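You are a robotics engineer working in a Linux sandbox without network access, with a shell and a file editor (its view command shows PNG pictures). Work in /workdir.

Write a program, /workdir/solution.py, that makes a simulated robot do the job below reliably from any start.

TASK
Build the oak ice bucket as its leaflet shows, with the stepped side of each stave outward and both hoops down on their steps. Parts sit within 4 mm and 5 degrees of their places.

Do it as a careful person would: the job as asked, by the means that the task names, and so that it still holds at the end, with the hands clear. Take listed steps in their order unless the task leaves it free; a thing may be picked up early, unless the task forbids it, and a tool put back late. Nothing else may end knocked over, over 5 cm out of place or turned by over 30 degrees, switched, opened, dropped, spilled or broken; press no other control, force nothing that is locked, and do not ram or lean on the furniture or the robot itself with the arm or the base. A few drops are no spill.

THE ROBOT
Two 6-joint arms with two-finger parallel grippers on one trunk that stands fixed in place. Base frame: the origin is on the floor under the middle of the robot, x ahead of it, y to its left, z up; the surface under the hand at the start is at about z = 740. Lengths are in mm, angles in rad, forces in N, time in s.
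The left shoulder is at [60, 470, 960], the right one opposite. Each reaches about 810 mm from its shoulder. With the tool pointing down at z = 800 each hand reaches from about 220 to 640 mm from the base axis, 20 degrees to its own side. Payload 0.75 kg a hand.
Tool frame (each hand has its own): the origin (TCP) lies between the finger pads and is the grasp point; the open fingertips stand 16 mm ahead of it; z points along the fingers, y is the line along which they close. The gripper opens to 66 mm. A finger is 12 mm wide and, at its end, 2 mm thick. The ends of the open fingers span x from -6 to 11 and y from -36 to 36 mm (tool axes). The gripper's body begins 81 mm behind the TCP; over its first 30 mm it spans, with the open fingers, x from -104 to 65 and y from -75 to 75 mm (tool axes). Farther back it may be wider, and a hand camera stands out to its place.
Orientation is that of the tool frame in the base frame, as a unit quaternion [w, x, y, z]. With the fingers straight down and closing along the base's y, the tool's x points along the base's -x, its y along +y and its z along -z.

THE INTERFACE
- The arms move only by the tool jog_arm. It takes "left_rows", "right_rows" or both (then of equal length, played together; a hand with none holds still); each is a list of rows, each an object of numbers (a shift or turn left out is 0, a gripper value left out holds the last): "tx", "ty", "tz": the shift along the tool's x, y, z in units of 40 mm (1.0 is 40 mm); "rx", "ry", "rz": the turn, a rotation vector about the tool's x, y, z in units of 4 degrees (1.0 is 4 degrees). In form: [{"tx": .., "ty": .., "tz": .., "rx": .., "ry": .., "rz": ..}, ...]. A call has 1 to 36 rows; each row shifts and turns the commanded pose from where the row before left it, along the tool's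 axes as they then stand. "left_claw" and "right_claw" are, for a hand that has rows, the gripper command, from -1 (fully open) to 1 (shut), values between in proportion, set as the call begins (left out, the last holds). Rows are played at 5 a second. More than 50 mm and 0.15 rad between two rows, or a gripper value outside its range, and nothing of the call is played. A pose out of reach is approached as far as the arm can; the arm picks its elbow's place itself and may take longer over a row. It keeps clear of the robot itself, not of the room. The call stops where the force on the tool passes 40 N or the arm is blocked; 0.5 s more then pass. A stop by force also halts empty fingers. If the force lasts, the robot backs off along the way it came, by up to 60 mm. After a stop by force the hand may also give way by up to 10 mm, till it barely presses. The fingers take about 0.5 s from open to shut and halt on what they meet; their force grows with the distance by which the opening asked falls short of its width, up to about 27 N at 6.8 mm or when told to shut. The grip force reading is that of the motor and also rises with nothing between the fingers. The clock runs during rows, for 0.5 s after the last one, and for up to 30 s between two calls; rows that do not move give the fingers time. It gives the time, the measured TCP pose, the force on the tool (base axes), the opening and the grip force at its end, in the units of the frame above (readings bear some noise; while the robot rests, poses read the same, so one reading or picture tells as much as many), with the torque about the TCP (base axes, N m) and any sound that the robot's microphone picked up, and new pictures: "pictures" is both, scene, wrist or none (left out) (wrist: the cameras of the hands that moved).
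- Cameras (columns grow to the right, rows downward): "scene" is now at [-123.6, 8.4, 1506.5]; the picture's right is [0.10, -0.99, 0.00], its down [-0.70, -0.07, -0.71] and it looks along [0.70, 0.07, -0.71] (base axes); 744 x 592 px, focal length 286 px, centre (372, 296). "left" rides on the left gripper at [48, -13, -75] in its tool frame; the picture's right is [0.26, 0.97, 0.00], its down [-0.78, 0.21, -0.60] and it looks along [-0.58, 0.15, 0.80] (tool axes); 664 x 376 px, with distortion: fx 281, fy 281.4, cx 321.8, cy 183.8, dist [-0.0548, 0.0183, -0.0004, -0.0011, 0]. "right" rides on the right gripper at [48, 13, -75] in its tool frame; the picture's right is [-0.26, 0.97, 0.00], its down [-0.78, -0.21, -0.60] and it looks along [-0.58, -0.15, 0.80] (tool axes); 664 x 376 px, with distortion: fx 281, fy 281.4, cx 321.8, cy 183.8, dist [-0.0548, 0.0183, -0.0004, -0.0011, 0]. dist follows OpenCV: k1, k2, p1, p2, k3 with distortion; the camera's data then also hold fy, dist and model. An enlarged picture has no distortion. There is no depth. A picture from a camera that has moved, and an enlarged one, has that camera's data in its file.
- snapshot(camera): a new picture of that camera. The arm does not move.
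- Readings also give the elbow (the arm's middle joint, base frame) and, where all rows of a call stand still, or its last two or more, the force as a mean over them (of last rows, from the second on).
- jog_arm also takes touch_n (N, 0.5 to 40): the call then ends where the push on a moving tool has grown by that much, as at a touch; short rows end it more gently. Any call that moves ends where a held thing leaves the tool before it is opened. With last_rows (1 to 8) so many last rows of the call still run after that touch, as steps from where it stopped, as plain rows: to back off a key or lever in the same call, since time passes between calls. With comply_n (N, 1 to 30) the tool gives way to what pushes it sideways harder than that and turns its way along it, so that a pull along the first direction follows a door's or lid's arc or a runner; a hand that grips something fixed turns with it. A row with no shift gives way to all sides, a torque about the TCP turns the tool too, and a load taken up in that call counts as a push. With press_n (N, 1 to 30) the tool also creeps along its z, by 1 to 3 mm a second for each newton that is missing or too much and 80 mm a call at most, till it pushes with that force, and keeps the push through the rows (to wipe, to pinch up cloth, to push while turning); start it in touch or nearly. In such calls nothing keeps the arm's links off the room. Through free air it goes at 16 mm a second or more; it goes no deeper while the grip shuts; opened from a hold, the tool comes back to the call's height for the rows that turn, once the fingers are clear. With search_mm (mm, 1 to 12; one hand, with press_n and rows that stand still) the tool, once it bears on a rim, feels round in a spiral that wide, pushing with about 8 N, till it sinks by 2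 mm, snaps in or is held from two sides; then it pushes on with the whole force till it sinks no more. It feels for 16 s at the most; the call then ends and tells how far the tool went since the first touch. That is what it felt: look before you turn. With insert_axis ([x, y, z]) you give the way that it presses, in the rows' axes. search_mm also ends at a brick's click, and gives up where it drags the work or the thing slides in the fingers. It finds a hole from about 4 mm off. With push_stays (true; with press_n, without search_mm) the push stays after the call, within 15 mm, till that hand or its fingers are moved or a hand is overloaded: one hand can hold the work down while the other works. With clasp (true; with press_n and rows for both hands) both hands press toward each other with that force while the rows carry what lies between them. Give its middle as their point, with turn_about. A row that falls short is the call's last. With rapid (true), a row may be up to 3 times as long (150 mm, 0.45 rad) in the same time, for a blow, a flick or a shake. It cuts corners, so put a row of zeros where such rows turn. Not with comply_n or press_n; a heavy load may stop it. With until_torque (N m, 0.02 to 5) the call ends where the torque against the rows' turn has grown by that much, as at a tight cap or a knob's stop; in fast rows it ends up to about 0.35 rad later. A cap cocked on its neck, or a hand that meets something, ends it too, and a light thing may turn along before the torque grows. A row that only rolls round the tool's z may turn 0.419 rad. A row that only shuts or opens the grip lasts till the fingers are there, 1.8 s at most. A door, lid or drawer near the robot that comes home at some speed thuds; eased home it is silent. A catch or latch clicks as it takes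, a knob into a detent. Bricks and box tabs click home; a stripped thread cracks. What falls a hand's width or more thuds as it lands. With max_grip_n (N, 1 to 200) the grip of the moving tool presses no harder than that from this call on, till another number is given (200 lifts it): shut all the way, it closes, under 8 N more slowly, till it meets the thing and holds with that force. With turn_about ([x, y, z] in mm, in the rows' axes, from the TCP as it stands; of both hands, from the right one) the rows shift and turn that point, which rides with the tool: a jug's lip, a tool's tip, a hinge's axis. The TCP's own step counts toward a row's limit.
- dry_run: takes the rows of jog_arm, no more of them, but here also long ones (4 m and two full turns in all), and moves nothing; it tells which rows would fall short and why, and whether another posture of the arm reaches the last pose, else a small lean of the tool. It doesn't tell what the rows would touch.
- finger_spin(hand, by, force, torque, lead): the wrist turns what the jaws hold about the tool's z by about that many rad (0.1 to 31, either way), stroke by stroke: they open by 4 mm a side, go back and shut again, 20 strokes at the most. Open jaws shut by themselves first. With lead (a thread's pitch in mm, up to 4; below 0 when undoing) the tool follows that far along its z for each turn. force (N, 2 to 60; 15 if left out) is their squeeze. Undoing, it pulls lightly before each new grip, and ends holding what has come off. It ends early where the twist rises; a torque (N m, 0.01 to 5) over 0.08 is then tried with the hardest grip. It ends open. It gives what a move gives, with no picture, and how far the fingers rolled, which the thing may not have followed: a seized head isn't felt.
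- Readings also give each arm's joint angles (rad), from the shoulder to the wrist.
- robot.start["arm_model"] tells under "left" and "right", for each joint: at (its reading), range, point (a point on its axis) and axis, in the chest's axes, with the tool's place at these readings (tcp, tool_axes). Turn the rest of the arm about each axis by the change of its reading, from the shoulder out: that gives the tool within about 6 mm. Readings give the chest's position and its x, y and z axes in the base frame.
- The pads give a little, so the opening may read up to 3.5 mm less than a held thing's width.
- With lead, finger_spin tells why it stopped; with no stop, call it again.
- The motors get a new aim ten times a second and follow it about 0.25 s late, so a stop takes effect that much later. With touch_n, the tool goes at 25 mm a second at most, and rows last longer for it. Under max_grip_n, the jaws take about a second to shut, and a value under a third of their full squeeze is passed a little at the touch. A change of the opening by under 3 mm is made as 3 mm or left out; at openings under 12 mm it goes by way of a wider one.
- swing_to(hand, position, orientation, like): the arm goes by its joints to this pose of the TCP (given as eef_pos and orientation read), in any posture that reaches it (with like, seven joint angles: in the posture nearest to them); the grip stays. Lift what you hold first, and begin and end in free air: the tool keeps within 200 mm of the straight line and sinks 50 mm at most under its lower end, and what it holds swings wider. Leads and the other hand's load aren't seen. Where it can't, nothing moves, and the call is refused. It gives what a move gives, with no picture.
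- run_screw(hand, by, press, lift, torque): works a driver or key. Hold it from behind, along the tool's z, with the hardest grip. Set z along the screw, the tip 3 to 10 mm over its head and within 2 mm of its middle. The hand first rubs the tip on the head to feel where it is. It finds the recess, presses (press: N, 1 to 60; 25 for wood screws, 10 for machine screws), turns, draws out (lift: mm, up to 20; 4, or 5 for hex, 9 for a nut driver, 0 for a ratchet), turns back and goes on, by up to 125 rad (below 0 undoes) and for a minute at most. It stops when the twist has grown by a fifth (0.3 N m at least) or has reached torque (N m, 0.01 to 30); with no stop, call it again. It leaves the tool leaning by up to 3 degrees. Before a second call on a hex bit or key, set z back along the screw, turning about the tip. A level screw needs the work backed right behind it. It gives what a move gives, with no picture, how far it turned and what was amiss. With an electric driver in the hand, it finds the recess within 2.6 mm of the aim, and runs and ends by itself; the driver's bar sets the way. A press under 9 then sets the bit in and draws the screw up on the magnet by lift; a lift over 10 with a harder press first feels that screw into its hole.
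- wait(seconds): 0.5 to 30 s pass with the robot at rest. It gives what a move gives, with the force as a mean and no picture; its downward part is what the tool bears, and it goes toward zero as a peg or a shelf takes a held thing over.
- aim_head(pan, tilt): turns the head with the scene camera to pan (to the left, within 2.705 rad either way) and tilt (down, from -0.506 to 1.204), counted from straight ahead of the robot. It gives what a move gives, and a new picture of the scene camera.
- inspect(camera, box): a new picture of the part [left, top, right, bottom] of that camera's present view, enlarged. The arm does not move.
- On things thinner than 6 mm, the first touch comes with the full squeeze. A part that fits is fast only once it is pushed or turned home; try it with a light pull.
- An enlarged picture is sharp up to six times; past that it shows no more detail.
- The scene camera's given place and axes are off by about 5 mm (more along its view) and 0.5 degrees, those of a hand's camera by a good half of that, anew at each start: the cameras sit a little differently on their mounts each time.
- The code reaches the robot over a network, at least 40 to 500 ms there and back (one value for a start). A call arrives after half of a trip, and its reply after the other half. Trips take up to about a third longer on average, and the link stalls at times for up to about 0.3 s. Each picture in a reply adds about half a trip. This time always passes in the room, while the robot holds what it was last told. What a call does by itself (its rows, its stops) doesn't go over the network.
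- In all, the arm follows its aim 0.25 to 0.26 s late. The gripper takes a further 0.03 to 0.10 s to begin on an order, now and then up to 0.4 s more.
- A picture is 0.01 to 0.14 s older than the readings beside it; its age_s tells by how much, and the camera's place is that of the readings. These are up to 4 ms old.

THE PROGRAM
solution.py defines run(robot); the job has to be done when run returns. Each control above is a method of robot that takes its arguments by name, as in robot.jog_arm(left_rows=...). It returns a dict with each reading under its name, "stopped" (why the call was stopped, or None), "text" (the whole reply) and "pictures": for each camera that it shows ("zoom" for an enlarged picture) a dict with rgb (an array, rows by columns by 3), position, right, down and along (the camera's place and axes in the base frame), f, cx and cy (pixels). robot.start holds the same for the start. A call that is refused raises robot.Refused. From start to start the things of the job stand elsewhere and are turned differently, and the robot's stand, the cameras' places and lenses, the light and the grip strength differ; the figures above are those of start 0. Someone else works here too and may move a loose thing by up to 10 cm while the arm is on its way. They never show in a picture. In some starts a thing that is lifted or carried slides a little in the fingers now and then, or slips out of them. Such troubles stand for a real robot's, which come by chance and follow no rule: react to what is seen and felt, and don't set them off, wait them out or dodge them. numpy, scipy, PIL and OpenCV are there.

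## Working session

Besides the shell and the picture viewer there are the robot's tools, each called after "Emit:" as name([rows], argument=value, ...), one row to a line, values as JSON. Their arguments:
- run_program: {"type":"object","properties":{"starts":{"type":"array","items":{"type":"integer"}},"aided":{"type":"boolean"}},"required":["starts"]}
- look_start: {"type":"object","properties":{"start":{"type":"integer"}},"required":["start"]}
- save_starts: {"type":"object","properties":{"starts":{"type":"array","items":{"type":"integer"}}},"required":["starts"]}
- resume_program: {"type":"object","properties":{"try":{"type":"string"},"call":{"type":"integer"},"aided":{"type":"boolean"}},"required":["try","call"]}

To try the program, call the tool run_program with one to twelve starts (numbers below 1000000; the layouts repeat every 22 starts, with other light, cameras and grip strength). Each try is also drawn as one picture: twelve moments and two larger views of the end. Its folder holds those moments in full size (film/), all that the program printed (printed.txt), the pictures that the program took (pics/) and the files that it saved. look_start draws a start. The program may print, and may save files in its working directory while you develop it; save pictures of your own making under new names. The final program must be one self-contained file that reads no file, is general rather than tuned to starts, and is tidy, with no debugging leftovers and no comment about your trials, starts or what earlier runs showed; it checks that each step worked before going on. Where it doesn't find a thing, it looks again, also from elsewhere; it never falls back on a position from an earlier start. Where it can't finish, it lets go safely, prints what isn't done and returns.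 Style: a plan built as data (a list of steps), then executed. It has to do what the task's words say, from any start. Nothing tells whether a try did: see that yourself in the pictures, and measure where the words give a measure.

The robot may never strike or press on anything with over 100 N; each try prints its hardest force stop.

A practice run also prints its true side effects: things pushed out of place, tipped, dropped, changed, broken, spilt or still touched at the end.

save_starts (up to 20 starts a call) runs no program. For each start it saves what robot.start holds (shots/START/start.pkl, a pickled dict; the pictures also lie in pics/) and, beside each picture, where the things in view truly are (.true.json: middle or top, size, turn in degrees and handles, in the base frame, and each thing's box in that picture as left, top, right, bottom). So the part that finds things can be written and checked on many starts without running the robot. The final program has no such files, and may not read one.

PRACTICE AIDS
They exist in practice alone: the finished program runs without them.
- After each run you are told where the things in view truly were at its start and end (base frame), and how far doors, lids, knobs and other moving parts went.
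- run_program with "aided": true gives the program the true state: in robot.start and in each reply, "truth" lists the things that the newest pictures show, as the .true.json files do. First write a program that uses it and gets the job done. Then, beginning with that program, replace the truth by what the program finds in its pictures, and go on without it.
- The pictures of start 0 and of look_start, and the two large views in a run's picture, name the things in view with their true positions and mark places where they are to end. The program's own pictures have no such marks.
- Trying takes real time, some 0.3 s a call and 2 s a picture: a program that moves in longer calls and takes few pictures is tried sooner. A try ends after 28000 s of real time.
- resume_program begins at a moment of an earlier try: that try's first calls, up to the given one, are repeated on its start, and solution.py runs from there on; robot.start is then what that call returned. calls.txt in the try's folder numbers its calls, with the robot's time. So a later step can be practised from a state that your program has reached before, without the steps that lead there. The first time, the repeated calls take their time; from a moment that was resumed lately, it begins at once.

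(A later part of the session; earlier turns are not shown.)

```bash
cd /workdir; cat src/p10_geometry.py src/p20_vision.py
```

```text
"""Builds the oak ice bucket: twelve staves, two hoops, the liner and the lid.

Lengths are in mm, angles in rad, poses are 4 x 4 matrices in the base frame.
"""
import collections
import contextlib
import copy
import functools
import itertools
from dataclasses import dataclass, replace

import cv2
import numpy as np
from scipy.spatial import ConvexHull, cKDTree
from scipy.spatial.transform import Rotation

# ---------------------------------------------------------------- geometry

UP = np.array([0.0, 0.0, 1.0])


def rot(vector):
    return cv2.Rodrigues(np.asarray(vector, float))[0]


def rot_x(angle):
    return rot([angle, 0, 0])


def rot_y(angle):
    return rot([0, angle, 0])


def rot_z(angle):
    return rot([0, 0, angle])


def rotvec(R):
    return Rotation.from_matrix(R).as_rotvec()


def frame(R=None, origin=(0, 0, 0)):
    T = np.eye(4)
    T[:3, 3] = origin
    if R is not None:
        T[:3, :3] = R
    return T


def shift(x=0.0, y=0.0, z=0.0):
    return frame(None, (x, y, z))


def inv(T):
    return frame(T[:3, :3].T, -T[:3, :3].T @ T[:3, 3])


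def apply(T, points):
    return np.asarray(points, float) @ T[:3, :3].T + T[:3, 3]


def norm(v):
    return np.linalg.norm(v, axis=-1)


def unit(v):
    v = np.asarray(v, float)
    return v / norm(v)[..., None]


def heading(v):
    return np.arctan2(v[1], v[0])


def nudge(T, x):
    """Poses shifted by x[:3] and turned about their origins by x[3:], in base axes."""
    T = T.copy()
    T[..., :3, 3] += x[..., :3]
    T[..., :3, :3] = Rotation.from_rotvec(x[..., 3:]).as_matrix() @ T[..., :3, :3]
    return T


def difference(A, B):
    """The nudge that takes pose A to pose B."""
    return np.r_[B[:3, 3] - A[:3, 3], rotvec(B[:3, :3] @ A[:3, :3].T)]


def alike(A, B, distance, angle):
    d = difference(A, B)
    return norm(d[:3]) < distance and norm(d[3:]) < angle


def mean_pose(poses):
    return frame(Rotation.from_matrix([T[:3, :3] for T in poses]).mean().as_matrix(),
                 np.mean([T[:3, 3] for T in poses], 0))


def about(point, R):
    """The motion that turns by R about a point."""
    return frame(R, point - R @ point)


def between(A, B, step=12.0, turn=0.06):
    """Poses along the straight way from A (left out) to B."""
    d = difference(A, B)
    count = max(1, int(np.ceil(max(norm(d[:3]) / step, norm(d[3:]) / turn))))
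    return [nudge(A, d * i / count) for i in range(1, count + 1)]


def adjust(misfits, prior, tolerances):
    """The unknowns, about as large as `prior`, that make the misfits small; outliers count little."""
    x = np.zeros(len(prior))
    for tolerance in tolerances:
        error = np.ravel(misfits(x * prior))
        J = np.array([np.ravel(misfits((x + 1e-4 * step) * prior)) - error for step in np.eye(len(x))]) / 1e-4
        weighted = J / (1 + (error / tolerance) ** 2)
        x -= np.linalg.solve(weighted @ J.T + np.eye(len(x)), weighted @ error + x)
    return x * prior


def ring(radius, z, count=48):
    angles = np.linspace(0, 2 * np.pi, count + 1)
    return np.c_[radius * np.cos(angles), radius * np.sin(angles), np.full(count + 1, z)]


def drum(centre, radius, low, high, count=12):
    return np.r_[ring(radius, low, count), ring(radius, high, count)] + [centre[0], centre[1], 0]


def corners(x, y, z):
    return np.array(list(itertools.product(x, y, z)), float)


def sides(hull):
    """The planes that bound a convex body, as outward normal and offset."""
    planes = ConvexHull(hull).equations
    return np.float32(planes[np.unique(planes[:, :3].round(3), axis=0, return_index=True)[1]])


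def surface(hulls, step=4.0):
    """Points spread over the faces of convex bodies."""
    points = []
    for hull in hulls:
        for a, b, c in hull[ConvexHull(hull).simplices]:
            count = int(max(norm(a - b), norm(b - c), norm(c - a)) / step) + 1
            i, j = np.triu_indices(count + 1)
            points.append(a + np.outer(j / count, b - a) + np.outer(i / count, c - b))
    points = np.concatenate(points)
    return np.float32(points[np.unique(np.rint(points / step), axis=0, return_index=True)[1]])


class Body:
    """Convex pieces that move together."""

    def __init__(self, hulls):
        self.vertices = np.concatenate(hulls)
        planes = [sides(hull) for hull in hulls]
        self.sides = np.array([np.resize(some, (max(map(len, planes)), 4)) for some in planes])

    def gap(self, T, cloud, limit=50.0):
        """How far the body at pose T stays from the points, up to a limit; below 0 if it takes some in."""
        M = np.float32(inv(T))
        local = M[:3, :3] @ cloud.T + M[:3, 3:]
        low, high = self.vertices.min(0)[:, None] - limit, self.vertices.max(0)[:, None] + limit
        local = local[:, ((local > low) & (local < high)).all(0)]
        return (self.sides[..., :3] @ local + self.sides[..., 3:]).max(1).min(initial=limit)

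    def height(self, T):
        return (T[..., 2, :3] @ self.vertices.T).min(-1) + T[..., 2, 3]


# -------------------------------------------------------------- kinematics

SIDE = {"left": 1, "right": -1}
UPPER_ARM, ELBOW_BEND, FOREARM, HAND = np.hypot(60, 300), np.arctan2(60, 300), 300.0, 200.0
JOINT_LOW = np.array([-3.05, -1.81, 0.035, -3.05, -1.83, -3.05])
JOINT_HIGH = np.array([3.05, 1.22, 3.10, 3.05, 2.19, 3.05])


def shoulder(side):
    return np.array([60.0, 470.0 * side, 960.0])


def chain(side, q):
    """The tool's pose, and a point and the axis of each joint."""
    base = shoulder(side)
    R1 = rot_z(-side * q[0])
    R2 = R1 @ rot_y(q[1])
    R3 = R2 @ rot_y(q[2] - np.pi / 2)
    R4 = R3 @ rot_x(-side * q[3])
    R5 = R4 @ rot_y(q[4])
    R6 = R5 @ rot_x(-side * q[5])
    elbow = base + R2 @ [60, 0, 300]
    wrist = elbow + FOREARM * R3[:, 0]
    tool = frame(np.array([-R6[:, 2], R6[:, 1], R6[:, 0]]).T, wrist + HAND * R6[:, 0])
    axes = [-side * R1[:, 2], R1[:, 1], R1[:, 1], -side * R3[:, 0], R4[:, 1], -side * R5[:, 0]]
    return tool, np.array([base, base, elbow, wrist, wrist, wrist]), np.array(axes)


def forward(side, q):
    return chain(side, q)[0]


def postures(side, T):
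    """All joint angles, elbow up, that put the tool at T."""
    d = T[:3, 3] - HAND * T[:3, 2] - shoulder(side)
    reach = norm(d)
    if not 120 < reach < UPPER_ARM + FOREARM - 0.2:
        return []
    waist = heading(d)
    lift = (np.pi / 2 - np.arctan2(d[2], np.hypot(d[0], d[1])) - ELBOW_BEND
            - np.arccos((UPPER_ARM ** 2 + reach ** 2 - FOREARM ** 2) / (2 * UPPER_ARM * reach)))
    elbow = np.arccos((reach ** 2 - UPPER_ARM ** 2 - FOREARM ** 2) / (2 * UPPER_ARM * FOREARM)) + ELBOW_BEND
    M = (rot_z(waist) @ rot_y(lift + elbow - np.pi / 2)).T @ (T[:3, [2, 1, 0]] * [1, 1, -1])
    found = [np.array([-side * waist, lift, elbow,
                       -side * np.arctan2(flip * M[1, 0], -flip * M[2, 0]),
                       flip * np.arccos(min(1.0, max(-1.0, M[0, 0]))),
                       -side * np.arctan2(flip * M[0, 1], flip * M[0, 2])]) for flip in (1, -1)]
    return [q for q in found if (q > JOINT_LOW).all() and (q < JOINT_HIGH).all()]


def nearest_posture(side, T, like):
    return min(postures(side, T), key=lambda q: np.abs(q - like).sum(), default=None)


def gravity_torque(side, q):
    """Rough torque of the arm's own weight about each joint, in N m."""
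    tool, points, axes = chain(side, q)
    links = [(0.8, (points[1] + points[2]) / 2, 2), (0.7, (points[2] + points[3]) / 2, 3),
             (0.8, apply(tool, [-12, 0, -120]), 6)]
    torque = np.zeros(6)
    for mass, centre, count in links:
        lever = centre - points[:count]
        torque[:count] += 9.81e-3 * mass * (lever[:, 0] * axes[:count, 1] - lever[:, 1] * axes[:count, 0])
    return torque
from p10_geometry import *
# ------------------------------------------------------------ edge matching

BINS = 16


def edge_kernel(angle):
    y, x = np.mgrid[-7:8, -7:8]
    across = x * np.cos(angle) + y * np.sin(angle)
    along = y * np.cos(angle) - x * np.sin(angle)
    kernel = across * np.exp(-0.5 * (across / 0.8) ** 2 - 0.5 * (along / 2.6) ** 2)
    return np.float32(kernel / (kernel * across).sum())


KERNELS = [edge_kernel(k * np.pi / BINS) for k in range(BINS)]


def peak_offset(before, peak, after):
    return 0.5 * (before - after) / np.minimum(before - 2 * peak + after, -1e-9)


def given_pose(picture):
    U, _, V = np.linalg.svd(np.c_[picture["right"], picture["down"], picture["along"]])
    return frame(U @ V, picture["position"])


class Camera:
    """A pinhole camera at a pose."""

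    def __init__(self, picture, pose):
        self.height, self.width = picture["rgb"].shape[:2]
        self.f = picture["f"]
        self.centre = np.array([picture["cx"], picture["cy"]]) - 0.5
        self.pose = pose

    @property
    def eye(self):
        return self.pose[:3, 3]

    def project(self, points):
        X = apply(inv(self.pose), points)
        return X[..., :2] / np.maximum(X[..., 2:], 5) * self.f + self.centre

    def rays(self, pixels):
        flat = (np.asarray(pixels) - self.centre) / self.f
        return unit(np.concatenate([flat, np.ones(flat.shape[:-1] + (1,))], -1) @ self.pose[:3, :3].T)

    def on_plane(self, pixels, z):
        rays = self.rays(pixels)
        return self.eye + rays * ((z - self.eye[2]) / np.minimum(rays[..., 2], -1e-3))[..., None]

    def scale(self, point):
        """Pixels to the millimetre at a point."""
        return self.f / ((point - self.eye) @ self.pose[:3, 2])

    def depths(self, hulls):
        """For every second pixel, how far off the nearest of these convex bodies is."""
        depth = np.full(((self.height + 1) // 2, (self.width + 1) // 2), np.inf, np.float32)
        for hull in hulls:
            local = apply(inv(self.pose), hull)
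            pixels = self.project(hull) / 2
            low, high = np.clip([pixels.min(0), pixels.max(0) + 2], 0, depth.shape[::-1]).astype(int)
            if local[:, 2].max() < 5 or (low == high).any():
                continue
            u, v = (np.float32((2 * np.arange(low[n], high[n]) + 0.5 - self.centre[n]) / self.f) for n in (0, 1))
            enter, leave = np.float32(1), np.float32(1e4)
            for a, b, c, d in sides(local):
                slope = a * u + (b * v + c)[:, None]
                cross = -d / np.where(slope == 0, 1e-9, slope)
                enter = np.where(slope < 0, np.maximum(enter, cross), enter)
                leave = np.where(slope < 0, leave, np.minimum(leave, cross))
            patch = depth[low[1]:high[1], low[0]:high[0]]
            np.minimum(patch, enter, out=patch, where=enter < leave)
        return depth


class View(Camera):
    """An undistorted picture reduced to its sharp edges; `hiders` are bodies that hide what lies behind them."""

    def __init__(self, picture, pose, hiders=()):
        super().__init__(picture, pose)
        self.rgb = picture["rgb"]
        self.given = given_pose(picture)
        self.depth = self.depths(hiders)
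        self.hidden = np.isfinite(self.depth).repeat(2, 0).repeat(2, 1)[:self.height, :self.width]
        self._find_edges()
        self._index_edges()
        self.edge_depth = self.depth[self.pixel[:, 1] // 2, self.pixel[:, 0] // 2]
        self.clear = np.isinf(self.edge_depth)

    def behind(self, hulls):
        """This view, knowing that these bodies hide what lies behind them."""
        view = copy.copy(self)
        view.depth = np.minimum(self.depth, self.depths(hulls))
        return view

    def moved(self, motion):
        view = copy.copy(self)
        view.pose = motion @ self.pose
        return view

    def besides(self, shape, T):
        """This view without what a thing hides, and without the thing's own edges."""
        view = self.behind(shape.placed(T))
        match = Match(self, shape, T[None])
        seen = match.length[0] > 0
        if seen.any():
            samples = np.c_[match.x[0], match.y[0]][seen]
            normals = np.c_[match.nx[0], match.ny[0]][seen]
            scale = match.scale[0, seen].mean()
            distance, near = cKDTree(samples).query(self.place, k=4, distance_upper_bound=4 * scale + 1)
            near = np.minimum(near, len(samples) - 1)
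            across = np.abs(((self.place[:, None] - samples[near]) * normals[near]).sum(-1))
            parallel = np.abs((self.normal[:, None] * normals[near]).sum(-1)) > 0.95
            own = (np.isfinite(distance) & parallel & (across < 0.8 + 0.7 * scale)).any(1)
            view.weight = np.where(own, 0.2 * self.weight, self.weight)
        return view

    def _find_edges(self):
        grey = np.sqrt(np.float32(self.rgb) @ np.float32([0.35, 0.5, 0.15]) + 12)
        response = np.array([cv2.filter2D(grey, -1, kernel) for kernel in KERNELS])
        noise = 1.48 * np.median(np.abs(response[2::4, ::3, ::3]))
        strong = np.maximum(response.max(0), -response.min(0)) > max(2 * noise, 0.02)
        y, x = np.array(np.nonzero(strong[5:-5, 5:-5])) + 5
        size = np.abs(response[:, y, x])
        k, n = size.argmax(0), np.arange(len(x))
        peak, sign = size[k, n], np.sign(response[k, y, x])
        angle = (k + peak_offset(size[k - 1, n], peak, size[(k + 1) % BINS, n])) * np.pi / BINS

        def beside(across, along=0):
            u = x + across * np.cos(angle) - along * np.sin(angle)
            v = y + across * np.sin(angle) + along * np.cos(angle)
            i, j = v.astype(int), u.astype(int)
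            u, v = u - j, v - i
            return sign * ((response[k, i, j] * (1 - u) + response[k, i, j + 1] * u) * (1 - v)
                           + (response[k, i + 1, j] * (1 - u) + response[k, i + 1, j + 1] * u) * v)

        before, after = beside(-1), beside(1)
        crest = (peak >= before) & (peak > after)
        x, y, k, peak, sign, angle, before, after = (
            a[crest] for a in (x, y, k, peak, sign, angle, before, after))
        flanks = np.array([beside(-2.2), beside(2.2)])
        sharpness = (peak - np.maximum(0, np.minimum(flanks, peak).mean(0))) / np.hypot(2.6 * noise, 0.07)
        halo = (flanks.min(0) < -3.5 * peak) | (np.minimum(beside(0, -3), beside(0, 3)) < 0.25 * peak)
        weight = sharpness ** 3 / (1 + sharpness ** 3) * ~halo
        keep = np.nonzero(weight > max(0.35, np.sort(weight)[-60000:].min(initial=1)))[0]
        normal = np.c_[np.cos(angle), np.sin(angle)]
        place = np.c_[x, y] + normal * peak_offset(before, peak, after)[:, None]
        # Edge 0 stands for "none near".
        self.pixel = np.r_[[[0, 0]], np.c_[x, y][keep]]
        self.place = np.float32(np.r_[[[-999, -999]], place[keep]])
        self.normal = np.float32(np.r_[[[1, 0]], normal[keep]])
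        self.angle, self.weight, self.contrast = (
            np.float32(np.r_[0, a[keep]]) for a in (angle % np.pi, weight, peak))

    def _index_edges(self):
        self.nearest = np.zeros((BINS, self.height, self.width), np.uint16)
        self.density = np.zeros((BINS, self.height // 4 + 1, self.width // 4 + 1), np.float32)
        for k in range(BINS):
            parallel = np.abs((self.angle * BINS / np.pi - k + BINS / 2) % BINS - BINS / 2) < 1.25
            parallel[0] = True
            edges = np.nonzero(parallel)[0]
            x, y = self.pixel[edges].T
            blank = np.ones((self.height, self.width), np.uint8)
            blank[y, x] = 0
            labels = cv2.distanceTransformWithLabels(blank, cv2.DIST_L2, 3, labelType=cv2.DIST_LABEL_PIXEL)[1]
            self.nearest[k] = np.r_[0, edges][labels]
            np.add.at(self.density[k], (y // 4, x // 4), self.weight[edges] / 16)
            self.density[k] = cv2.GaussianBlur(self.density[k], (0, 0), 2.5)


class Shape:
    """Samples along a solid's edges, with a table of the directions from which each is seen.

    A line is (points, window); a window (nx, ny, nz, low, high) limits the cosine between
    that normal and the way to the eye. Edges that fall within `merge` mm count as one.
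    With `windowed`, the windows alone say what is seen.
    """

    def __init__(self, lines, hulls, step=4.0, merge=0.0, windowed=False):
        samples, windows = [], []
        for points, window in lines:
            for a, b in itertools.pairwise(np.array(points, float)):
                count = max(1, round(norm(b - a) / step))
                samples += [np.r_[a + (b - a) * (i + 0.5) / count, unit(b - a), norm(b - a) / count]
                            for i in range(count)]
                windows += [window or (0, 0, 0, -1, 1)] * count
        samples, windows = np.float32(samples), np.float32(windows)
        self.points, self.tangents, self.lengths = samples[:, :3].copy(), samples[:, 3:6].copy(), samples[:, 6]
        self.hulls = [np.array(hull, float) for hull in hulls]
        turn, tilt = (np.mgrid[-36:36, 0:60].reshape(2, -1) + 0.5) * [[np.pi / 36], [np.pi / 60]]
        ways = np.float32(np.c_[np.cos(turn) * np.sin(tilt), np.sin(turn) * np.sin(tilt), np.cos(tilt)])
        facing = ways @ windows[:, :3].T
        seen = (facing > windows[:, 3]) & (facing < windows[:, 4])
        for hull in [] if windowed else self.hulls:
            seen &= self._misses(hull, ways)
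        self.seen = np.float32(seen)
        if merge:
            self.seen /= 1 + self._doubles(ways, step, merge)
        self.seen = np.float16(self.seen)

    def _misses(self, hull, ways):
        enter = np.full((len(ways), len(self.points)), 0.3, np.float32)
        leave = np.full_like(enter, 1e4)
        for plane in sides(hull):
            slope = ways @ plane[:3]
            slope[np.abs(slope) < 1e-5] = 1e-5
            cross = -(self.points @ plane[:3] + plane[3] + 0.12) / slope[:, None]
            enter[slope < 0] = np.maximum(enter[slope < 0], cross[slope < 0])
            leave[slope > 0] = np.minimum(leave[slope > 0], cross[slope > 0])
        return enter >= leave

    def _doubles(self, ways, step, merge):
        apart = self.points[:, None] - self.points
        along = np.abs((apart * self.tangents).sum(2))
        i, j = np.nonzero((np.abs(self.tangents @ self.tangents.T) > 0.9) & (along < 0.75 * step)
                          & (norm(apart) < 40) & (norm(np.cross(apart, self.tangents)) > 0.3))
        doubles = np.zeros_like(self.seen)
        for a, b in zip(i, j):
            gap = (ways @ np.cross(self.tangents[a], apart[a, b])) ** 2
            gap /= np.maximum(1 - (ways @ self.tangents[a]) ** 2, 1e-3)
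            overlap = min(1, 0.35 * (self.lengths[a] + self.lengths[b]) / (along[a, b] + 0.5 * step))
            doubles[:, a] += self.seen[:, b] * np.exp(-gap / merge ** 2) * overlap
        return doubles

    def visible(self, eyes):
        d = eyes[:, None] - self.points
        turn = np.minimum((np.arctan2(d[..., 1], d[..., 0]) + np.pi) * (36 / np.pi), 71).astype(int)
        tilt = np.minimum(np.arctan2(np.hypot(d[..., 0], d[..., 1]), d[..., 2]) * (60 / np.pi), 59).astype(int)
        return np.float32(self.seen[turn * 60 + tilt, np.arange(len(self.points))])

    def placed(self, T):
        return [apply(T, hull) for hull in self.hulls]


class Assembly(Shape):
    """Shapes matched as one; a part is (shape, pose, how much its edges count)."""

    def __init__(self, parts):
        self.parts = parts
        self.points = np.float32(np.concatenate([apply(T, shape.points) for shape, T, _ in parts]))
        self.tangents = np.float32(np.concatenate([shape.tangents @ T[:3, :3].T for shape, T, _ in parts]))
        self.lengths = np.concatenate([shape.lengths * share for shape, _, share in parts])
        self.hulls = [hull for shape, T, _ in parts for hull in shape.placed(T)]

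    def visible(self, eyes):
        return np.concatenate([shape.visible(apply(inv(T), eyes)) for shape, T, _ in self.parts], 1)


class Match:
    """A shape at n poses, projected into a view; each sample paired with the nearest like edge."""

    def __init__(self, view, shape, poses):
        self.view = view
        M = np.float32(inv(view.pose) @ poses)
        back = M[:, :3, :3].transpose(0, 2, 1)
        self.lever = shape.points @ back
        X, D = self.lever + M[:, None, :3, 3], shape.tangents @ back
        depth = np.maximum(X[..., 2], 10)
        self.u, self.v, self.scale = X[..., 0] / depth, X[..., 1] / depth, np.float32(view.f) / depth
        du, dv = D[..., 0] - self.u * D[..., 2], D[..., 1] - self.v * D[..., 2]
        length = np.hypot(du, dv) + 1e-6
        self.nx, self.ny = -dv / length, du / length
        self.x = self.u * np.float32(view.f) + np.float32(view.centre[0])
        self.y = self.v * np.float32(view.f) + np.float32(view.centre[1])
        i = np.clip(self.y + 0.5, 0, view.height - 1).astype(int)
        j = np.clip(self.x + 0.5, 0, view.width - 1).astype(int)
        k = np.rint(np.arctan2(self.ny, self.nx) * (BINS / np.pi)).astype(int) % BINS
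        self.cell = k, i // 4, j // 4
        self.visible = shape.visible(-(back @ M[:, :3, 3:])[..., 0])
        inside = ((i > 5) & (i < view.height - 6) & (j > 5) & (j < view.width - 6)
                  & (depth < view.depth[i // 2, j // 2] + 3))
        self.length = self.visible * inside * shape.lengths * np.minimum(length, 1)
        edge = view.nearest[k, i, j]
        dx, dy = view.place[edge, 0] - self.x, view.place[edge, 1] - self.y
        self.error = dx * self.nx + dy * self.ny
        self.miss = self.error ** 2 + 0.5 * np.maximum(np.abs(dy * self.nx - dx * self.ny) - 1.5, 0) ** 2
        self.strength = view.weight[edge] * (depth < view.edge_depth[edge] + 3)

    def normal_equations(self, sigma):
        """Robust least squares for a nudge of each pose, with edges trusted to sigma mm."""
        variance = np.maximum((sigma * self.scale) ** 2, 0.6)
        weight = 0.1 * self.length * self.strength / variance / (1 + self.miss / variance) ** 2
        slope = np.stack([self.nx, self.ny, -self.nx * self.u - self.ny * self.v], -1) * self.scale[..., None]
        R = np.float32(self.view.pose[:3, :3].T)
        J = np.concatenate([slope @ R, np.cross(self.lever, slope) @ R], -1)
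        weighted = (J * weight[..., None]).transpose(0, 2, 1)
        return weighted @ J, (weighted @ self.error[..., None])[..., 0]

    def hits(self, sigma):
        return self.strength * np.exp(-0.5 * self.miss / np.maximum(sigma * self.scale, 0.7) ** 2)

    def score(self, sigma):
        """Log odds that the edges come from the shape and not from chance."""
        chance = np.minimum(self.view.density[self.cell] * 2.5 * np.maximum(sigma * self.scale, 0.7) + 0.06, 1)
        return (self.length * np.log(0.45 + 0.55 * self.hits(sigma) / chance)).sum(-1)


LOOSE = (8, 8, 8, 0.2, 0.2, 0.2)
LEVEL = (8, 8, 0.01, 1e-5, 1e-5, 0.1)
FINE = (2, 1.2, 0.8, 0.5, 0.4, 0.3)


def refine(views, shape, poses, sigmas=FINE, freedom=LOOSE):
    """The poses drawn onto the edges, by no more than about `freedom`."""
    stiffness, moved = 1 / np.square(freedom), np.zeros((len(poses), 6))
    for sigma in sigmas:
        H, b = np.diag(stiffness), -stiffness * moved
        for view in views:
            dH, db = Match(view, shape, poses).normal_equations(sigma)
            H, b = H + dH, b + db
        step = np.linalg.solve(H, b[..., None])[..., 0]
        poses, moved = nudge(poses, step), moved + step
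    return poses


def score(views, shape, poses, sigma=0.4):
    return sum(Match(view, shape, poses).score(sigma) for view in views)


def support(views, shape, T):
    """The share of a shape's visible edges that the views show at this pose."""
    matches = [Match(view, shape, T[None]) for view in views]
    return sum((m.length * m.hits(0.5)).sum() for m in matches) / (40 + sum(m.length.sum() for m in matches))


def fit(views, shape, guess, spread, tries=24, rounds=2, freedom=LOOSE):
    """The best pose within about `spread` of the guess, and its score."""
    rng = np.random.default_rng(0)
    for n in range(rounds):
        jumps = rng.normal(size=(tries, 6)) * spread * np.linspace(0, 1, tries)[:, None] / (1 + n)
        poses = refine(views, shape, nudge(np.repeat(guess[None], tries, 0), jumps), freedom=freedom)
        scores = score(views, shape, poses)
        guess = poses[scores.argmax()]
    return guess, scores.max()


def shortlist(views, shape, poses, freedom=LOOSE, count=40):
    """The likeliest of many poses, drawn onto the edges."""
    rough = np.concatenate([score(views, shape, part, 2.0) for part in np.array_split(poses, len(poses) // 300 + 1)])
    return refine(views, shape, poses[np.argsort(-rough)[:count]], (3,) + FINE, freedom)


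def search(views, shape, poses, freedom=LOOSE, count=40):
    """The best pose near any of many."""
    poses = shortlist(views, shape, poses, freedom, count)
    return poses[score(views, shape, poses).argmax()]
```

```bash
cd /workdir; cat src/p30_parts.py src/p35_staves.py
```

```text
from p20_vision import *
# ------------------------------------------------------------------- parts

TABLE_Z = 740.0
TRAY_Z = 748.0
BOTTOM_HEIGHT = 26.0
SLOT_RING = 62.0
SLOTS = 12
STAVE_HALF = 62.0
SHOULDER = -48.2
STAVE_TOP = 110.2
STAVE_BACK = 58.95
STAVE_WEDGE = np.radians(14.7)
STAVE_PROFILE = [(71.9, SHOULDER), (71.9, -30.1), (69.0, -30.1), (69.0, 29.9),
                 (66.0, 29.9), (66.0, 58.0), (63.5, STAVE_HALF)]
TENON = (-8.75, 8.75), (-3.25, 3.25), (-STAVE_HALF, SHOULDER)


def box_edges(x, y, z):
    round_trip = [[x[0], y[0]], [x[1], y[0]], [x[1], y[1]], [x[0], y[1]], [x[0], y[0]]]
    return ([([p + [h] for p in round_trip], None) for h in z]
            + [([p + [z[0]], p + [z[1]]], None) for p in round_trip[:4]])


def stave_solid(pieces=4):
    """x runs across the stave, y to its stepped side, z from the tenon to the top."""
    def point(radius, side, z):
        return [radius * np.sin(side * STAVE_WEDGE), radius * np.cos(side * STAVE_WEDGE) - SLOT_RING, z]

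    def arc(radius, z):
        return [point(radius, side, z) for side in np.linspace(-1, 1, pieces + 1)]

    def back(z):
        return [point(STAVE_BACK, side, z) for side in (-1, 1)]

    rim = STAVE_PROFILE + [(STAVE_BACK, STAVE_HALF), (STAVE_BACK, SHOULDER), STAVE_PROFILE[0]]
    lines = [(arc(*p), None) for p in STAVE_PROFILE] + [(back(z), None) for z in (STAVE_HALF, SHOULDER)]
    lines += [([point(r, side, z) for r, z in rim], None) for side in (-1, 1)] + box_edges(*TENON)
    lines += [(back(STAVE_PROFILE[n][1]), (0, -1, 0, 0.2, 2)) for n in (2, 4)]
    hulls = [corners(*TENON)]
    for n in (0, 2, 4):
        for side in (-0.67, -0.33, 0, 0.33, 0.67):
            grazing = np.sin(side * STAVE_WEDGE), np.cos(side * STAVE_WEDGE), 0, -0.043, 0.043
            lines.append(([point(r, side, z) for r, z in STAVE_PROFILE[n:n + 2]], grazing))
        section = [(STAVE_PROFILE[n][0], SHOULDER)] + STAVE_PROFILE[n + 1:n + 3]
        hulls.append(sum((arc(*p) for p in section), []) + back(SHOULDER) + back(section[-1][1]))
    return lines, hulls


def long_edges(lines, hulls):
    return [([a, b], window) for points, window in lines for a, b in itertools.pairwise(points)
            if norm(np.subtract(a, b)) > 6], hulls


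def bottom_solid():
    """The origin is the middle of the top face; slot 0 lies along x."""
    slot = np.array(box_edges((SLOT_RING - 3.65, SLOT_RING + 3.65), (-9.25, 9.25), (0, 0))[0][0])
    lines = [(slot @ rot_z(k * 2 * np.pi / SLOTS).T, None) for k in range(SLOTS)]
    wood, foot = [(73.5, 0), (73.5, -16)], [(76, -16), (76, -BOTTOM_HEIGHT)]
    return (lines + [(ring(*r), None) for r in wood + foot],
            [np.concatenate([ring(*r) for r in rings]) for rings in (wood, foot)])


def rack_solid():
    """The origin is on the table under the rack's middle; the rails run along y."""
    boxes = [((-109, 109), (-108.5, 108.5), (0, 10))]
    boxes += [((x, x + 10.4), (-105, 105), (10, 24)) for row in (-75, 0, 75) for x in (row - 14, row + 3.6)]
    return [box_edges(*box)[1] for box in boxes], [corners(*box) for box in boxes]


def circle(radius, z, facing=0):
    """A level circle's lines: all round, or where a wall that faces out (1) or in (-1) shows them."""
    return [([a, b], (*facing * unit((a + b) * [1, 1, 0]), 0.03, 2) if facing else None)
            for a, b in itertools.pairwise(ring(radius, z, 72 if radius > 20 else 20))]


def tube_solid(inner, outer, height):
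    """The origin is the middle of the lower end."""
    lines = circle(outer, height) + circle(inner, height) + circle(outer, 0, 1)
    if height < inner:
        lines += circle(inner, 0, -1)
    lines += [([p, p + height * UP], (*unit(p), -0.08, 0.08)) for p in ring(outer, 0, 39)[1:]]
    edges = np.stack([ring(radius, z, 20) for radius in (inner + 0.5, outer + 0.5) for z in (0, height)], 1)
    return lines, [np.r_[a, b] for a, b in itertools.pairwise(edges)]


def lid_solid():
    """The origin is under the plug, on which the lid rests."""
    lines = circle(66, 16) + circle(66, 8, 1) + circle(10, 42.5) + circle(13, 39) + circle(12.5, 31, 1)
    return lines, [drum((0, 0), *size, 20) for size in ((66, 8, 16), (51, 0, 8), (13, 16, 42.5))]


@dataclass(eq=False)
class Round:
    """A round part: its circles as (radius, z), the height of its place over the bottom, and how to hold it.

    The fingers meet it at `grip` (radius, z), reach `depth` past that, and then stand `width` apart.
    """
    name: str
    shape: Shape
    circles: list
    place: float
    grip: tuple
    depth: float
    width: float

    def __post_init__(self):
        self.points = surface(self.shape.hulls, 5.0)


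def tube(name, inner, outer, height, place, depth):
    return Round(name, Shape(*tube_solid(inner, outer, height), step=7.0, windowed=True),
                 [(inner, height), (outer, height), (outer, 0)], place, ((inner + outer) / 2, height), depth,
                 outer - inner)


BLACK_HOOP = tube("black hoop", 69.5, 72.5, 18, 18, 11)
BRASS_HOOP = tube("brass hoop", 66.5, 69.5, 18, 78, 10)
LINER = tube("steel liner", 52, 55, 108, 0, 18)
LID = Round("lid", Shape(*lid_solid(), step=7.0, windowed=True), [(66, 16), (10, 42.5), (13, 39)], 100.5,
            (0, 36), 12, 26)
ROUNDS = [BLACK_HOOP, BRASS_HOOP, LINER, LID]
RACK = Shape(*rack_solid(), step=12.0)
STAVE = Shape(*stave_solid(), merge=1.3)
STAVE_SKETCH = Shape(*long_edges(*stave_solid(2)), step=13.0, merge=2.5)
BOTTOM = Shape(*bottom_solid(), step=6.0)


def seat(bottom, slot):
    """The pose of a stave that is home in this slot."""
    return bottom @ frame(rot_z(slot * 2 * np.pi / SLOTS - np.pi / 2)) @ shift(0, SLOT_RING, -SHOULDER)


def round_centres(view, rings, count, cell=2.0):
    """Likely middles (x, y) of level circles, given as (radius, z), best first."""
    votes = np.zeros((600, 900), np.float32)
    corner = np.array([0.0, -900.0])
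    tangent = view.normal[:, ::-1] * [-1, 1]
    for radius, z in rings:
        at = view.on_plane(view.place, z)[:, :2]
        along = view.on_plane(view.place + tangent, z)[:, :2] - at
        for sense in (-1, 1):
            spot = np.rint((at + sense * radius * unit(along)[:, ::-1] * [-1, 1] - corner) / cell).astype(int)
            inside = ((spot >= 0) & (spot < votes.shape)).all(1)
            np.add.at(votes, tuple(spot[inside].T), (view.clear * view.weight * np.minimum(norm(along), 2))[inside])
    votes = cv2.GaussianBlur(votes, (0, 0), 1.5) - cv2.GaussianBlur(votes, (0, 0), 5)
    peaks = np.argwhere(votes == cv2.dilate(votes, np.ones((9, 9))))
    return peaks[np.argsort(-votes[tuple(peaks.T)])[:count]] * cell + corner


def slot_spots(view, scale):
    """Pixels at the middles of small dark patches."""
    grey = cv2.GaussianBlur(np.float32(view.rgb).mean(2), (0, 0), 1)
    around = cv2.morphologyEx(grey, cv2.MORPH_CLOSE, np.ones((int(12 * scale) | 1,) * 2))
    _, _, stats, middles = cv2.connectedComponentsWithStats(np.uint8((grey < 0.65 * around) & ~view.hidden))
    area = stats[:, cv2.CC_STAT_AREA] / scale ** 2
    return middles[(area > 20) & (area < 260)]


def on_slot_spots(view, centre):
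    """The bottom's pose from the dark patches that form a ring about this point, or None."""
    spots = slot_spots(view, max(0.3, view.scale(centre)))
    out = (view.on_plane(spots, centre[2]) - centre).T
    near = np.abs(np.hypot(out[0], out[1]) - SLOT_RING) < 12
    if near.sum() < 6:
        return None
    pitch = 2 * np.pi / SLOTS
    angles = heading(out[:, near])
    yaw = np.angle(np.exp(1j * SLOTS * angles).sum()) / SLOTS
    slots = ring(SLOT_RING, 0, SLOTS)[np.rint((angles - yaw) / pitch).astype(int) % SLOTS]
    guess = frame(rot_z(yaw), centre)
    return nudge(guess, adjust(lambda x: view.project(apply(nudge(guess, x), slots)) - spots[near],
                               np.array([20, 20, 20, 0.1, 0.1, 0.1]), (20, 8, 4, 2, 2)))


def find_bottom(view):
    """The bottom's pose and score, in a view whose own pose may be some degrees off."""
    top = TABLE_Z + BOTTOM_HEIGHT
    centres = round_centres(view, [(73.5, top), (SLOT_RING + 3.65, top), (SLOT_RING - 3.65, top)], 6)
    guesses = [on_slot_spots(view, np.r_[centre, top]) for centre in centres]
    fits = [fit([view], BOTTOM, guess, [1.5, 1.5, 3, 0.02, 0.02, 0.01]) for guess in guesses if guess is not None]
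    return max(fits, key=lambda found: found[1], default=(None, 0))


def shade_fits(view, part, T):
    """Tells the hoops apart, which are much alike in shape: whether one at this pose is as dark as it should be."""
    if part not in (BLACK_HOOP, BRASS_HOOP):
        return True
    grey, pixels = view.rgb.mean(2), np.rint(view.project(apply(T, ring(part.grip[0], 9)))).astype(int)
    x, y = pixels[((pixels >= 0) & (pixels < [view.width, view.height])).all(1)].T
    shades = grey[y, x][~view.hidden[y, x]]
    return len(shades) > 15 and (np.median(shades) < 0.4 * np.percentile(grey, 80)) == (part is BLACK_HOOP)


def find_rounds(view, parts):
    """The pose of each of these round parts that the view shows standing on the tray or the table."""
    fits = []
    for part, z in itertools.product(parts, (TRAY_Z, TABLE_Z)):
        centres = round_centres(view, [(radius, z + height) for radius, height in part.circles], 6)
        poses = np.array([shift(x + dx, y + dy, z) for x, y in centres for dx in (-3, 0, 3) for dy in (-3, 0, 3)])
        poses = refine([view], part.shape, poses, freedom=LEVEL)
        fits += [(points, part, T) for points, T in zip(score([view], part.shape, poses), poses)]
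    found = {}
    for points, part, T in sorted(fits, key=lambda entry: -entry[0]):
        free = part.name not in found and all(norm((T - P)[:2, 3]) > 90 for P in found.values())
        if points > 150 and free and shade_fits(view, part, T):
            found[part.name] = T
    return found


def find_leaning(view, part):
    """The pose of a round part that has fallen and lies aslant on or in something, or None."""
    outer, poses = max(radius for radius, _ in part.circles), []
    for lean in (0.05, 0.17, 0.29, 0.41):
        z = TRAY_Z + outer * np.sin(lean)
        centres = round_centres(view, [(radius, z + height) for radius, height in part.circles], 10)
        poses += [frame(rot(way), (x + dx, y + dy, z)) for way in ring(lean, 0, 12)[1:] for x, y in centres
                  for dx, dy in itertools.product(range(-15, 16, 6), repeat=2)]
    poses = shortlist([view], part.shape, np.array(poses), count=200)
    ranked = sorted(zip(score([view], part.shape, poses), poses), key=lambda entry: -entry[0])
    return next((T for points, T in ranked if points > 150 and shade_fits(view, part, T)
                 and TABLE_Z - 8 < apply(T, part.points)[:, 2].min() < TRAY_Z + 22), None)
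from p30_parts import *
# ------------------------------------------------------- finding the staves

STAVE_BODY = Body(STAVE.hulls)
STAVE_POINTS = surface(STAVE.hulls, 3.0)
RACK_POINTS = surface(RACK.hulls)


def find_rack(views, last=None):
    """The rack's pose, anywhere to the left or near where it last was; `last` if the views do not show it."""
    grid = itertools.product(np.arange(380, 640, 4), np.arange(120, 420, 20), np.arange(-0.14, 0.15, 0.035))
    rough = [search(views[:1], RACK, np.array([frame(rot_z(yaw), (x, y, TABLE_Z)) for x, y, yaw in grid]), LEVEL)]
    rough += [] if last is None else [last]
    poses = np.array([T @ shift(x, y) for T in rough for x in (-75, 0, 75) for y in range(-40, 41, 4)])
    poses = np.array(rough + [search([view], RACK, poses, LEVEL, 20) for view in views])
    # Each camera may be slightly off, so each view has a fit of its own.
    fits = np.array([refine([view], RACK, poses, (3,) + FINE, LEVEL) for view in views])
    scores = np.array([score([view], RACK, fitted) for view, fitted in zip(views, fits)])
    best = np.maximum(scores, 0).sum(0).argmax()
    seen = scores[:, best] > (-np.inf if last is None else 200)
    return mean_pose(fits[seen, best][-2:]) if seen.any() else last


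def stave_templates():
    """Looks of a stave for each slant to the camera, each hung on one of its two long outlines."""
    templates = {}
    middle = np.abs(STAVE_SKETCH.points[:, 2]) < 20
    for slant in np.radians([0, 14, 25, 33, 40, 46, 52, 57, 62, 67, -14, -25, -33, -40, -46, -52, -57, -62, -67]):
        for roll in np.arange(16) * np.pi / 8:
            R = rot_y(np.pi / 2 - slant) @ rot_z(roll)
            points, tangents = STAVE_SKETCH.points @ R.T, STAVE_SKETCH.tangents @ R.T
            lengths = STAVE_SKETCH.visible(1e4 * R[2:])[0] * STAVE_SKETCH.lengths * norm(tangents[:, :2])
            seen = lengths > 2
            bins = np.rint(heading(tangents[seen].T) * BINS / np.pi).astype(np.int32)
            for sense in (-1, 1):
                x, y, _ = STAVE_SKETCH.points[np.argmax(np.where(middle, sense * points[:, 1], -99))]
                hang = frame(R) @ shift(-x, -y)
                samples = np.float32(hang @ np.c_[STAVE_SKETCH.points[seen], np.ones(seen.sum())].T)
                templates.setdefault(slant, []).append((hang, samples, bins, np.float32(lengths[seen])))
    return templates


TEMPLATES = stave_templates()


def edge_odds(view, sigma):
    """For each direction and every second pixel, the log odds that an outline runs there."""
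    y, x = np.mgrid[0:view.height:2, 0:view.width:2]
    odds = np.zeros((BINS,) + x.shape, np.float32)
    for k, edge in enumerate(view.nearest[:, ::2, ::2]):
        miss = (view.place[edge, 0] - np.float32(x)) ** 2 + (view.place[edge, 1] - np.float32(y)) ** 2
        hit = view.weight[edge] * np.exp(miss * np.float32(-0.5 / sigma ** 2))
        chance = 0.8 * cv2.GaussianBlur(hit, (0, 0), 2.5 * sigma) + 0.15
        odds[k] = np.log(0.45 + 0.55 * hit / chance) * ~view.hidden[::2, ::2]
    odds[:, [0, -1]] = odds[:, :, [0, -1]] = -0.2
    return odds


def straight_edges(view, wanted, scale):
    """Points on long straight edges, a few millimetres apart, and the edges' directions."""
    place, tangent = view.place[wanted], view.normal[wanted, ::-1] * [-1, 1]
    k = np.rint(view.angle[wanted] * BINS / np.pi).astype(int) % BINS
    support, direction = np.zeros(len(k)), np.zeros(tangent.shape)
    for along in np.linspace(-10, 10, 8) * scale:
        probe = place + tangent * along
        x, y = np.clip(probe + 0.5, 0, [view.width - 1, view.height - 1]).astype(int).T
        edge = view.nearest[k, y, x]
        weight = view.weight[edge] * (norm(view.place[edge] - probe) < 1 + 0.08 * abs(along))
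        support += weight / 8
        direction += (weight * along)[:, None] * (view.place[edge] - place)
    order = np.argsort(-support)[:(support > 0.6).sum()]
    cells = np.c_[place[order] // (4 * scale), k[order] // 4]
    order = order[np.sort(np.unique(cells, axis=0, return_index=True)[1])[:2000]]
    return place[order], unit(direction[order])


def stave_guesses(view, wanted, count=800):
    """Rough poses of staves that have an outline among the wanted edges."""
    scale = view.scale(view.on_plane(view.place[wanted].mean(0), TABLE_Z + 25))
    place, direction = straight_edges(view, wanted, scale)
    place, direction = np.r_[place, place], np.r_[direction, -direction]
    odds = edge_odds(view, 1.7 * scale)
    _, height, width = odds.shape
    odds = np.tile(odds.ravel(), 3)
    z = -view.rays(place)
    x = view.rays(place + direction) + z
    x = unit(x - z * (x * z).sum(1)[:, None])
    hooks = np.tile(np.eye(4), (len(place), 1, 1))
    hooks[:, :3, :3] = np.stack([x, np.cross(z, x), z], -1)
    first_bin = np.rint(np.arctan2(direction[:, 0], -direction[:, 1]) * BINS / np.pi).astype(np.int32) % BINS + BINS
    u, v = view.centre / 2 + 0.5
    lens = np.array([[view.f / 2, 0, u], [0, view.f / 2, v], [0, 0, 1]]) @ inv(view.pose)[:3]
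    scores, poses = [np.zeros(0)], [hooks[:0]]
    for slant, templates in TEMPLATES.items():
        rise = np.abs(np.cos(slant) * x[:, 2] + np.sin(slant) * z[:, 2])
        some = (rise < 0.6) | (rise > 0.85)
        if not some.any():
            continue
        placed = hooks[some]
        placed[:, :3, 3] = view.on_plane(place[some], TABLE_Z + 18 + 52 * rise[some])
        stack = np.float32(lens @ placed).transpose(1, 0, 2).reshape(-1, 4)
        table = []
        for _, samples, bins, lengths in templates:
            u, v, w = (stack @ samples).reshape(3, len(placed), -1)
            rows = (first_bin[some, None] - bins) * height + np.clip(v / w, 0, height - 1).astype(np.int32)
            table.append(odds.take(rows * width + np.clip(u / w, 0, width - 1).astype(np.int32), mode="clip") @ lengths)
        scores.append(np.max(table, 0) - 25 * np.minimum(rise, 1 - rise)[some])
        poses.append(placed @ np.array([hang for hang, *_ in templates])[np.argmax(table, 0)])
    poses = np.concatenate(poses)[np.argsort(-np.concatenate(scores))[:12 * count]]
    taken = collections.defaultdict(itertools.count)
    ranks = np.array([next(taken[tuple(cell)]) for cell in view.project(poses[:, :3, 3]) // (25 * scale)])
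    return poses[ranks < 14][:count]


def distinct(poses, scores, count, distance, angle):
    """The best poses that differ from each other by this much."""
    poses, chosen = poses[np.argsort(-scores)], []
    while len(poses) and len(chosen) < count:
        chosen.append(poses[0])
        change = poses - poses[0]
        poses = poses[(norm(change[:, :3, 3]) > distance) | (norm(norm(change[:, :3, :3])) > 1.41 * angle)]
    return np.array(chosen).reshape(-1, 4, 4)


def turned_about(T):
    """The four poses in which a stave fills about the same room."""
    return [T @ shift(y=2) @ frame(np.diag(signs)) @ shift(y=-2)
            for signs in ((1, 1, 1), (-1, -1, 1), (-1, 1, -1), (1, -1, -1))]


def polish(views, T):
    """The best pose among a stave's turned and slightly moved versions."""
    rng = np.random.default_rng(0)
    poses = np.repeat(turned_about(T), (14, 6, 6, 6), 0)
    jumps = rng.normal(size=(len(poses), 6)) * [1, 1, 1, 0.015, 0.015, 0.015]
    jumps += np.outer(rng.normal(size=len(poses)), np.r_[4 * T[:3, 2], 0, 0, 0])
    jumps += np.outer(rng.normal(size=len(poses)), np.r_[0, 0, 0, 0.15 * T[:3, 2]])
    jumps[0] = 0
    poses = refine(views, STAVE, nudge(poses, jumps), FINE[:-1])
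    return poses[score(views, STAVE, poses).argmax()]


def evidence(views, T):
    """A stave's score, less what a longer straight edge, as of the table, would give just as well."""
    here, *slid = score(views, STAVE, np.array([T @ shift(z=z) for z in (0, -40, 40)]))
    return here - 1.3 * max(0, *slid)


def find_staves(views, wanted, solids, known=(), least=120):
    """Poses and scores of the staves that the views agree on, best first.

    `wanted` tells for points whether to look there; `solids` are points that no stave can hold.
    """
    guesses = [np.reshape(known, (-1, 4, 4))]
    for view in views:
        edges = wanted(view.on_plane(view.place, TABLE_Z + 20)) & view.clear & (view.weight > 0.3)
        poses = stave_guesses(view, edges) if edges.sum() > 50 else []
        if len(poses):
            poses = refine([view], STAVE_SKETCH, poses, (2.5, 1.6, 1.0, 0.7))
            poses = distinct(poses, score([view], STAVE_SKETCH, poses, 0.8), 120, 6, 0.3)
            rays = np.c_[unit(poses[:, :3, 3] - view.eye), np.zeros((len(poses), 3))]
            guesses += [nudge(poses, rays * depth) for depth in range(-24, 25, 8)]
    poses = refine(views, STAVE_SKETCH, np.concatenate(guesses), (3, 2, 1.3, 0.8))
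    poses = distinct(poses, score(views, STAVE_SKETCH, poses, 0.8), 200, 3, 0.2)
    poses = refine(views, STAVE, poses, (1, 0.7, 0.5))
    found = []
    for _ in range(30):
        poses = poses[[-6 < STAVE_BODY.height(T) - TABLE_Z < 50 and STAVE_BODY.gap(T, solids, 1) > -2.5
                       for T in poses]]
        scores = score(views, STAVE, poses) if len(poses) else np.zeros(1)
        if scores.max() < 0.7 * least:
            break
        T = polish(views, poses[scores.argmax()])
        poses = np.delete(poses, scores.argmax(), 0)
        if score(views, STAVE, T[None])[0] > least and STAVE_BODY.gap(T, solids, 1) > -2.5:
            if (points := evidence(views, T)) > least:
                found.append((T, points))
                solids = np.r_[solids, np.float32(apply(T, STAVE_POINTS))]
            views = [view.besides(STAVE, T) for view in views]
    return found
```

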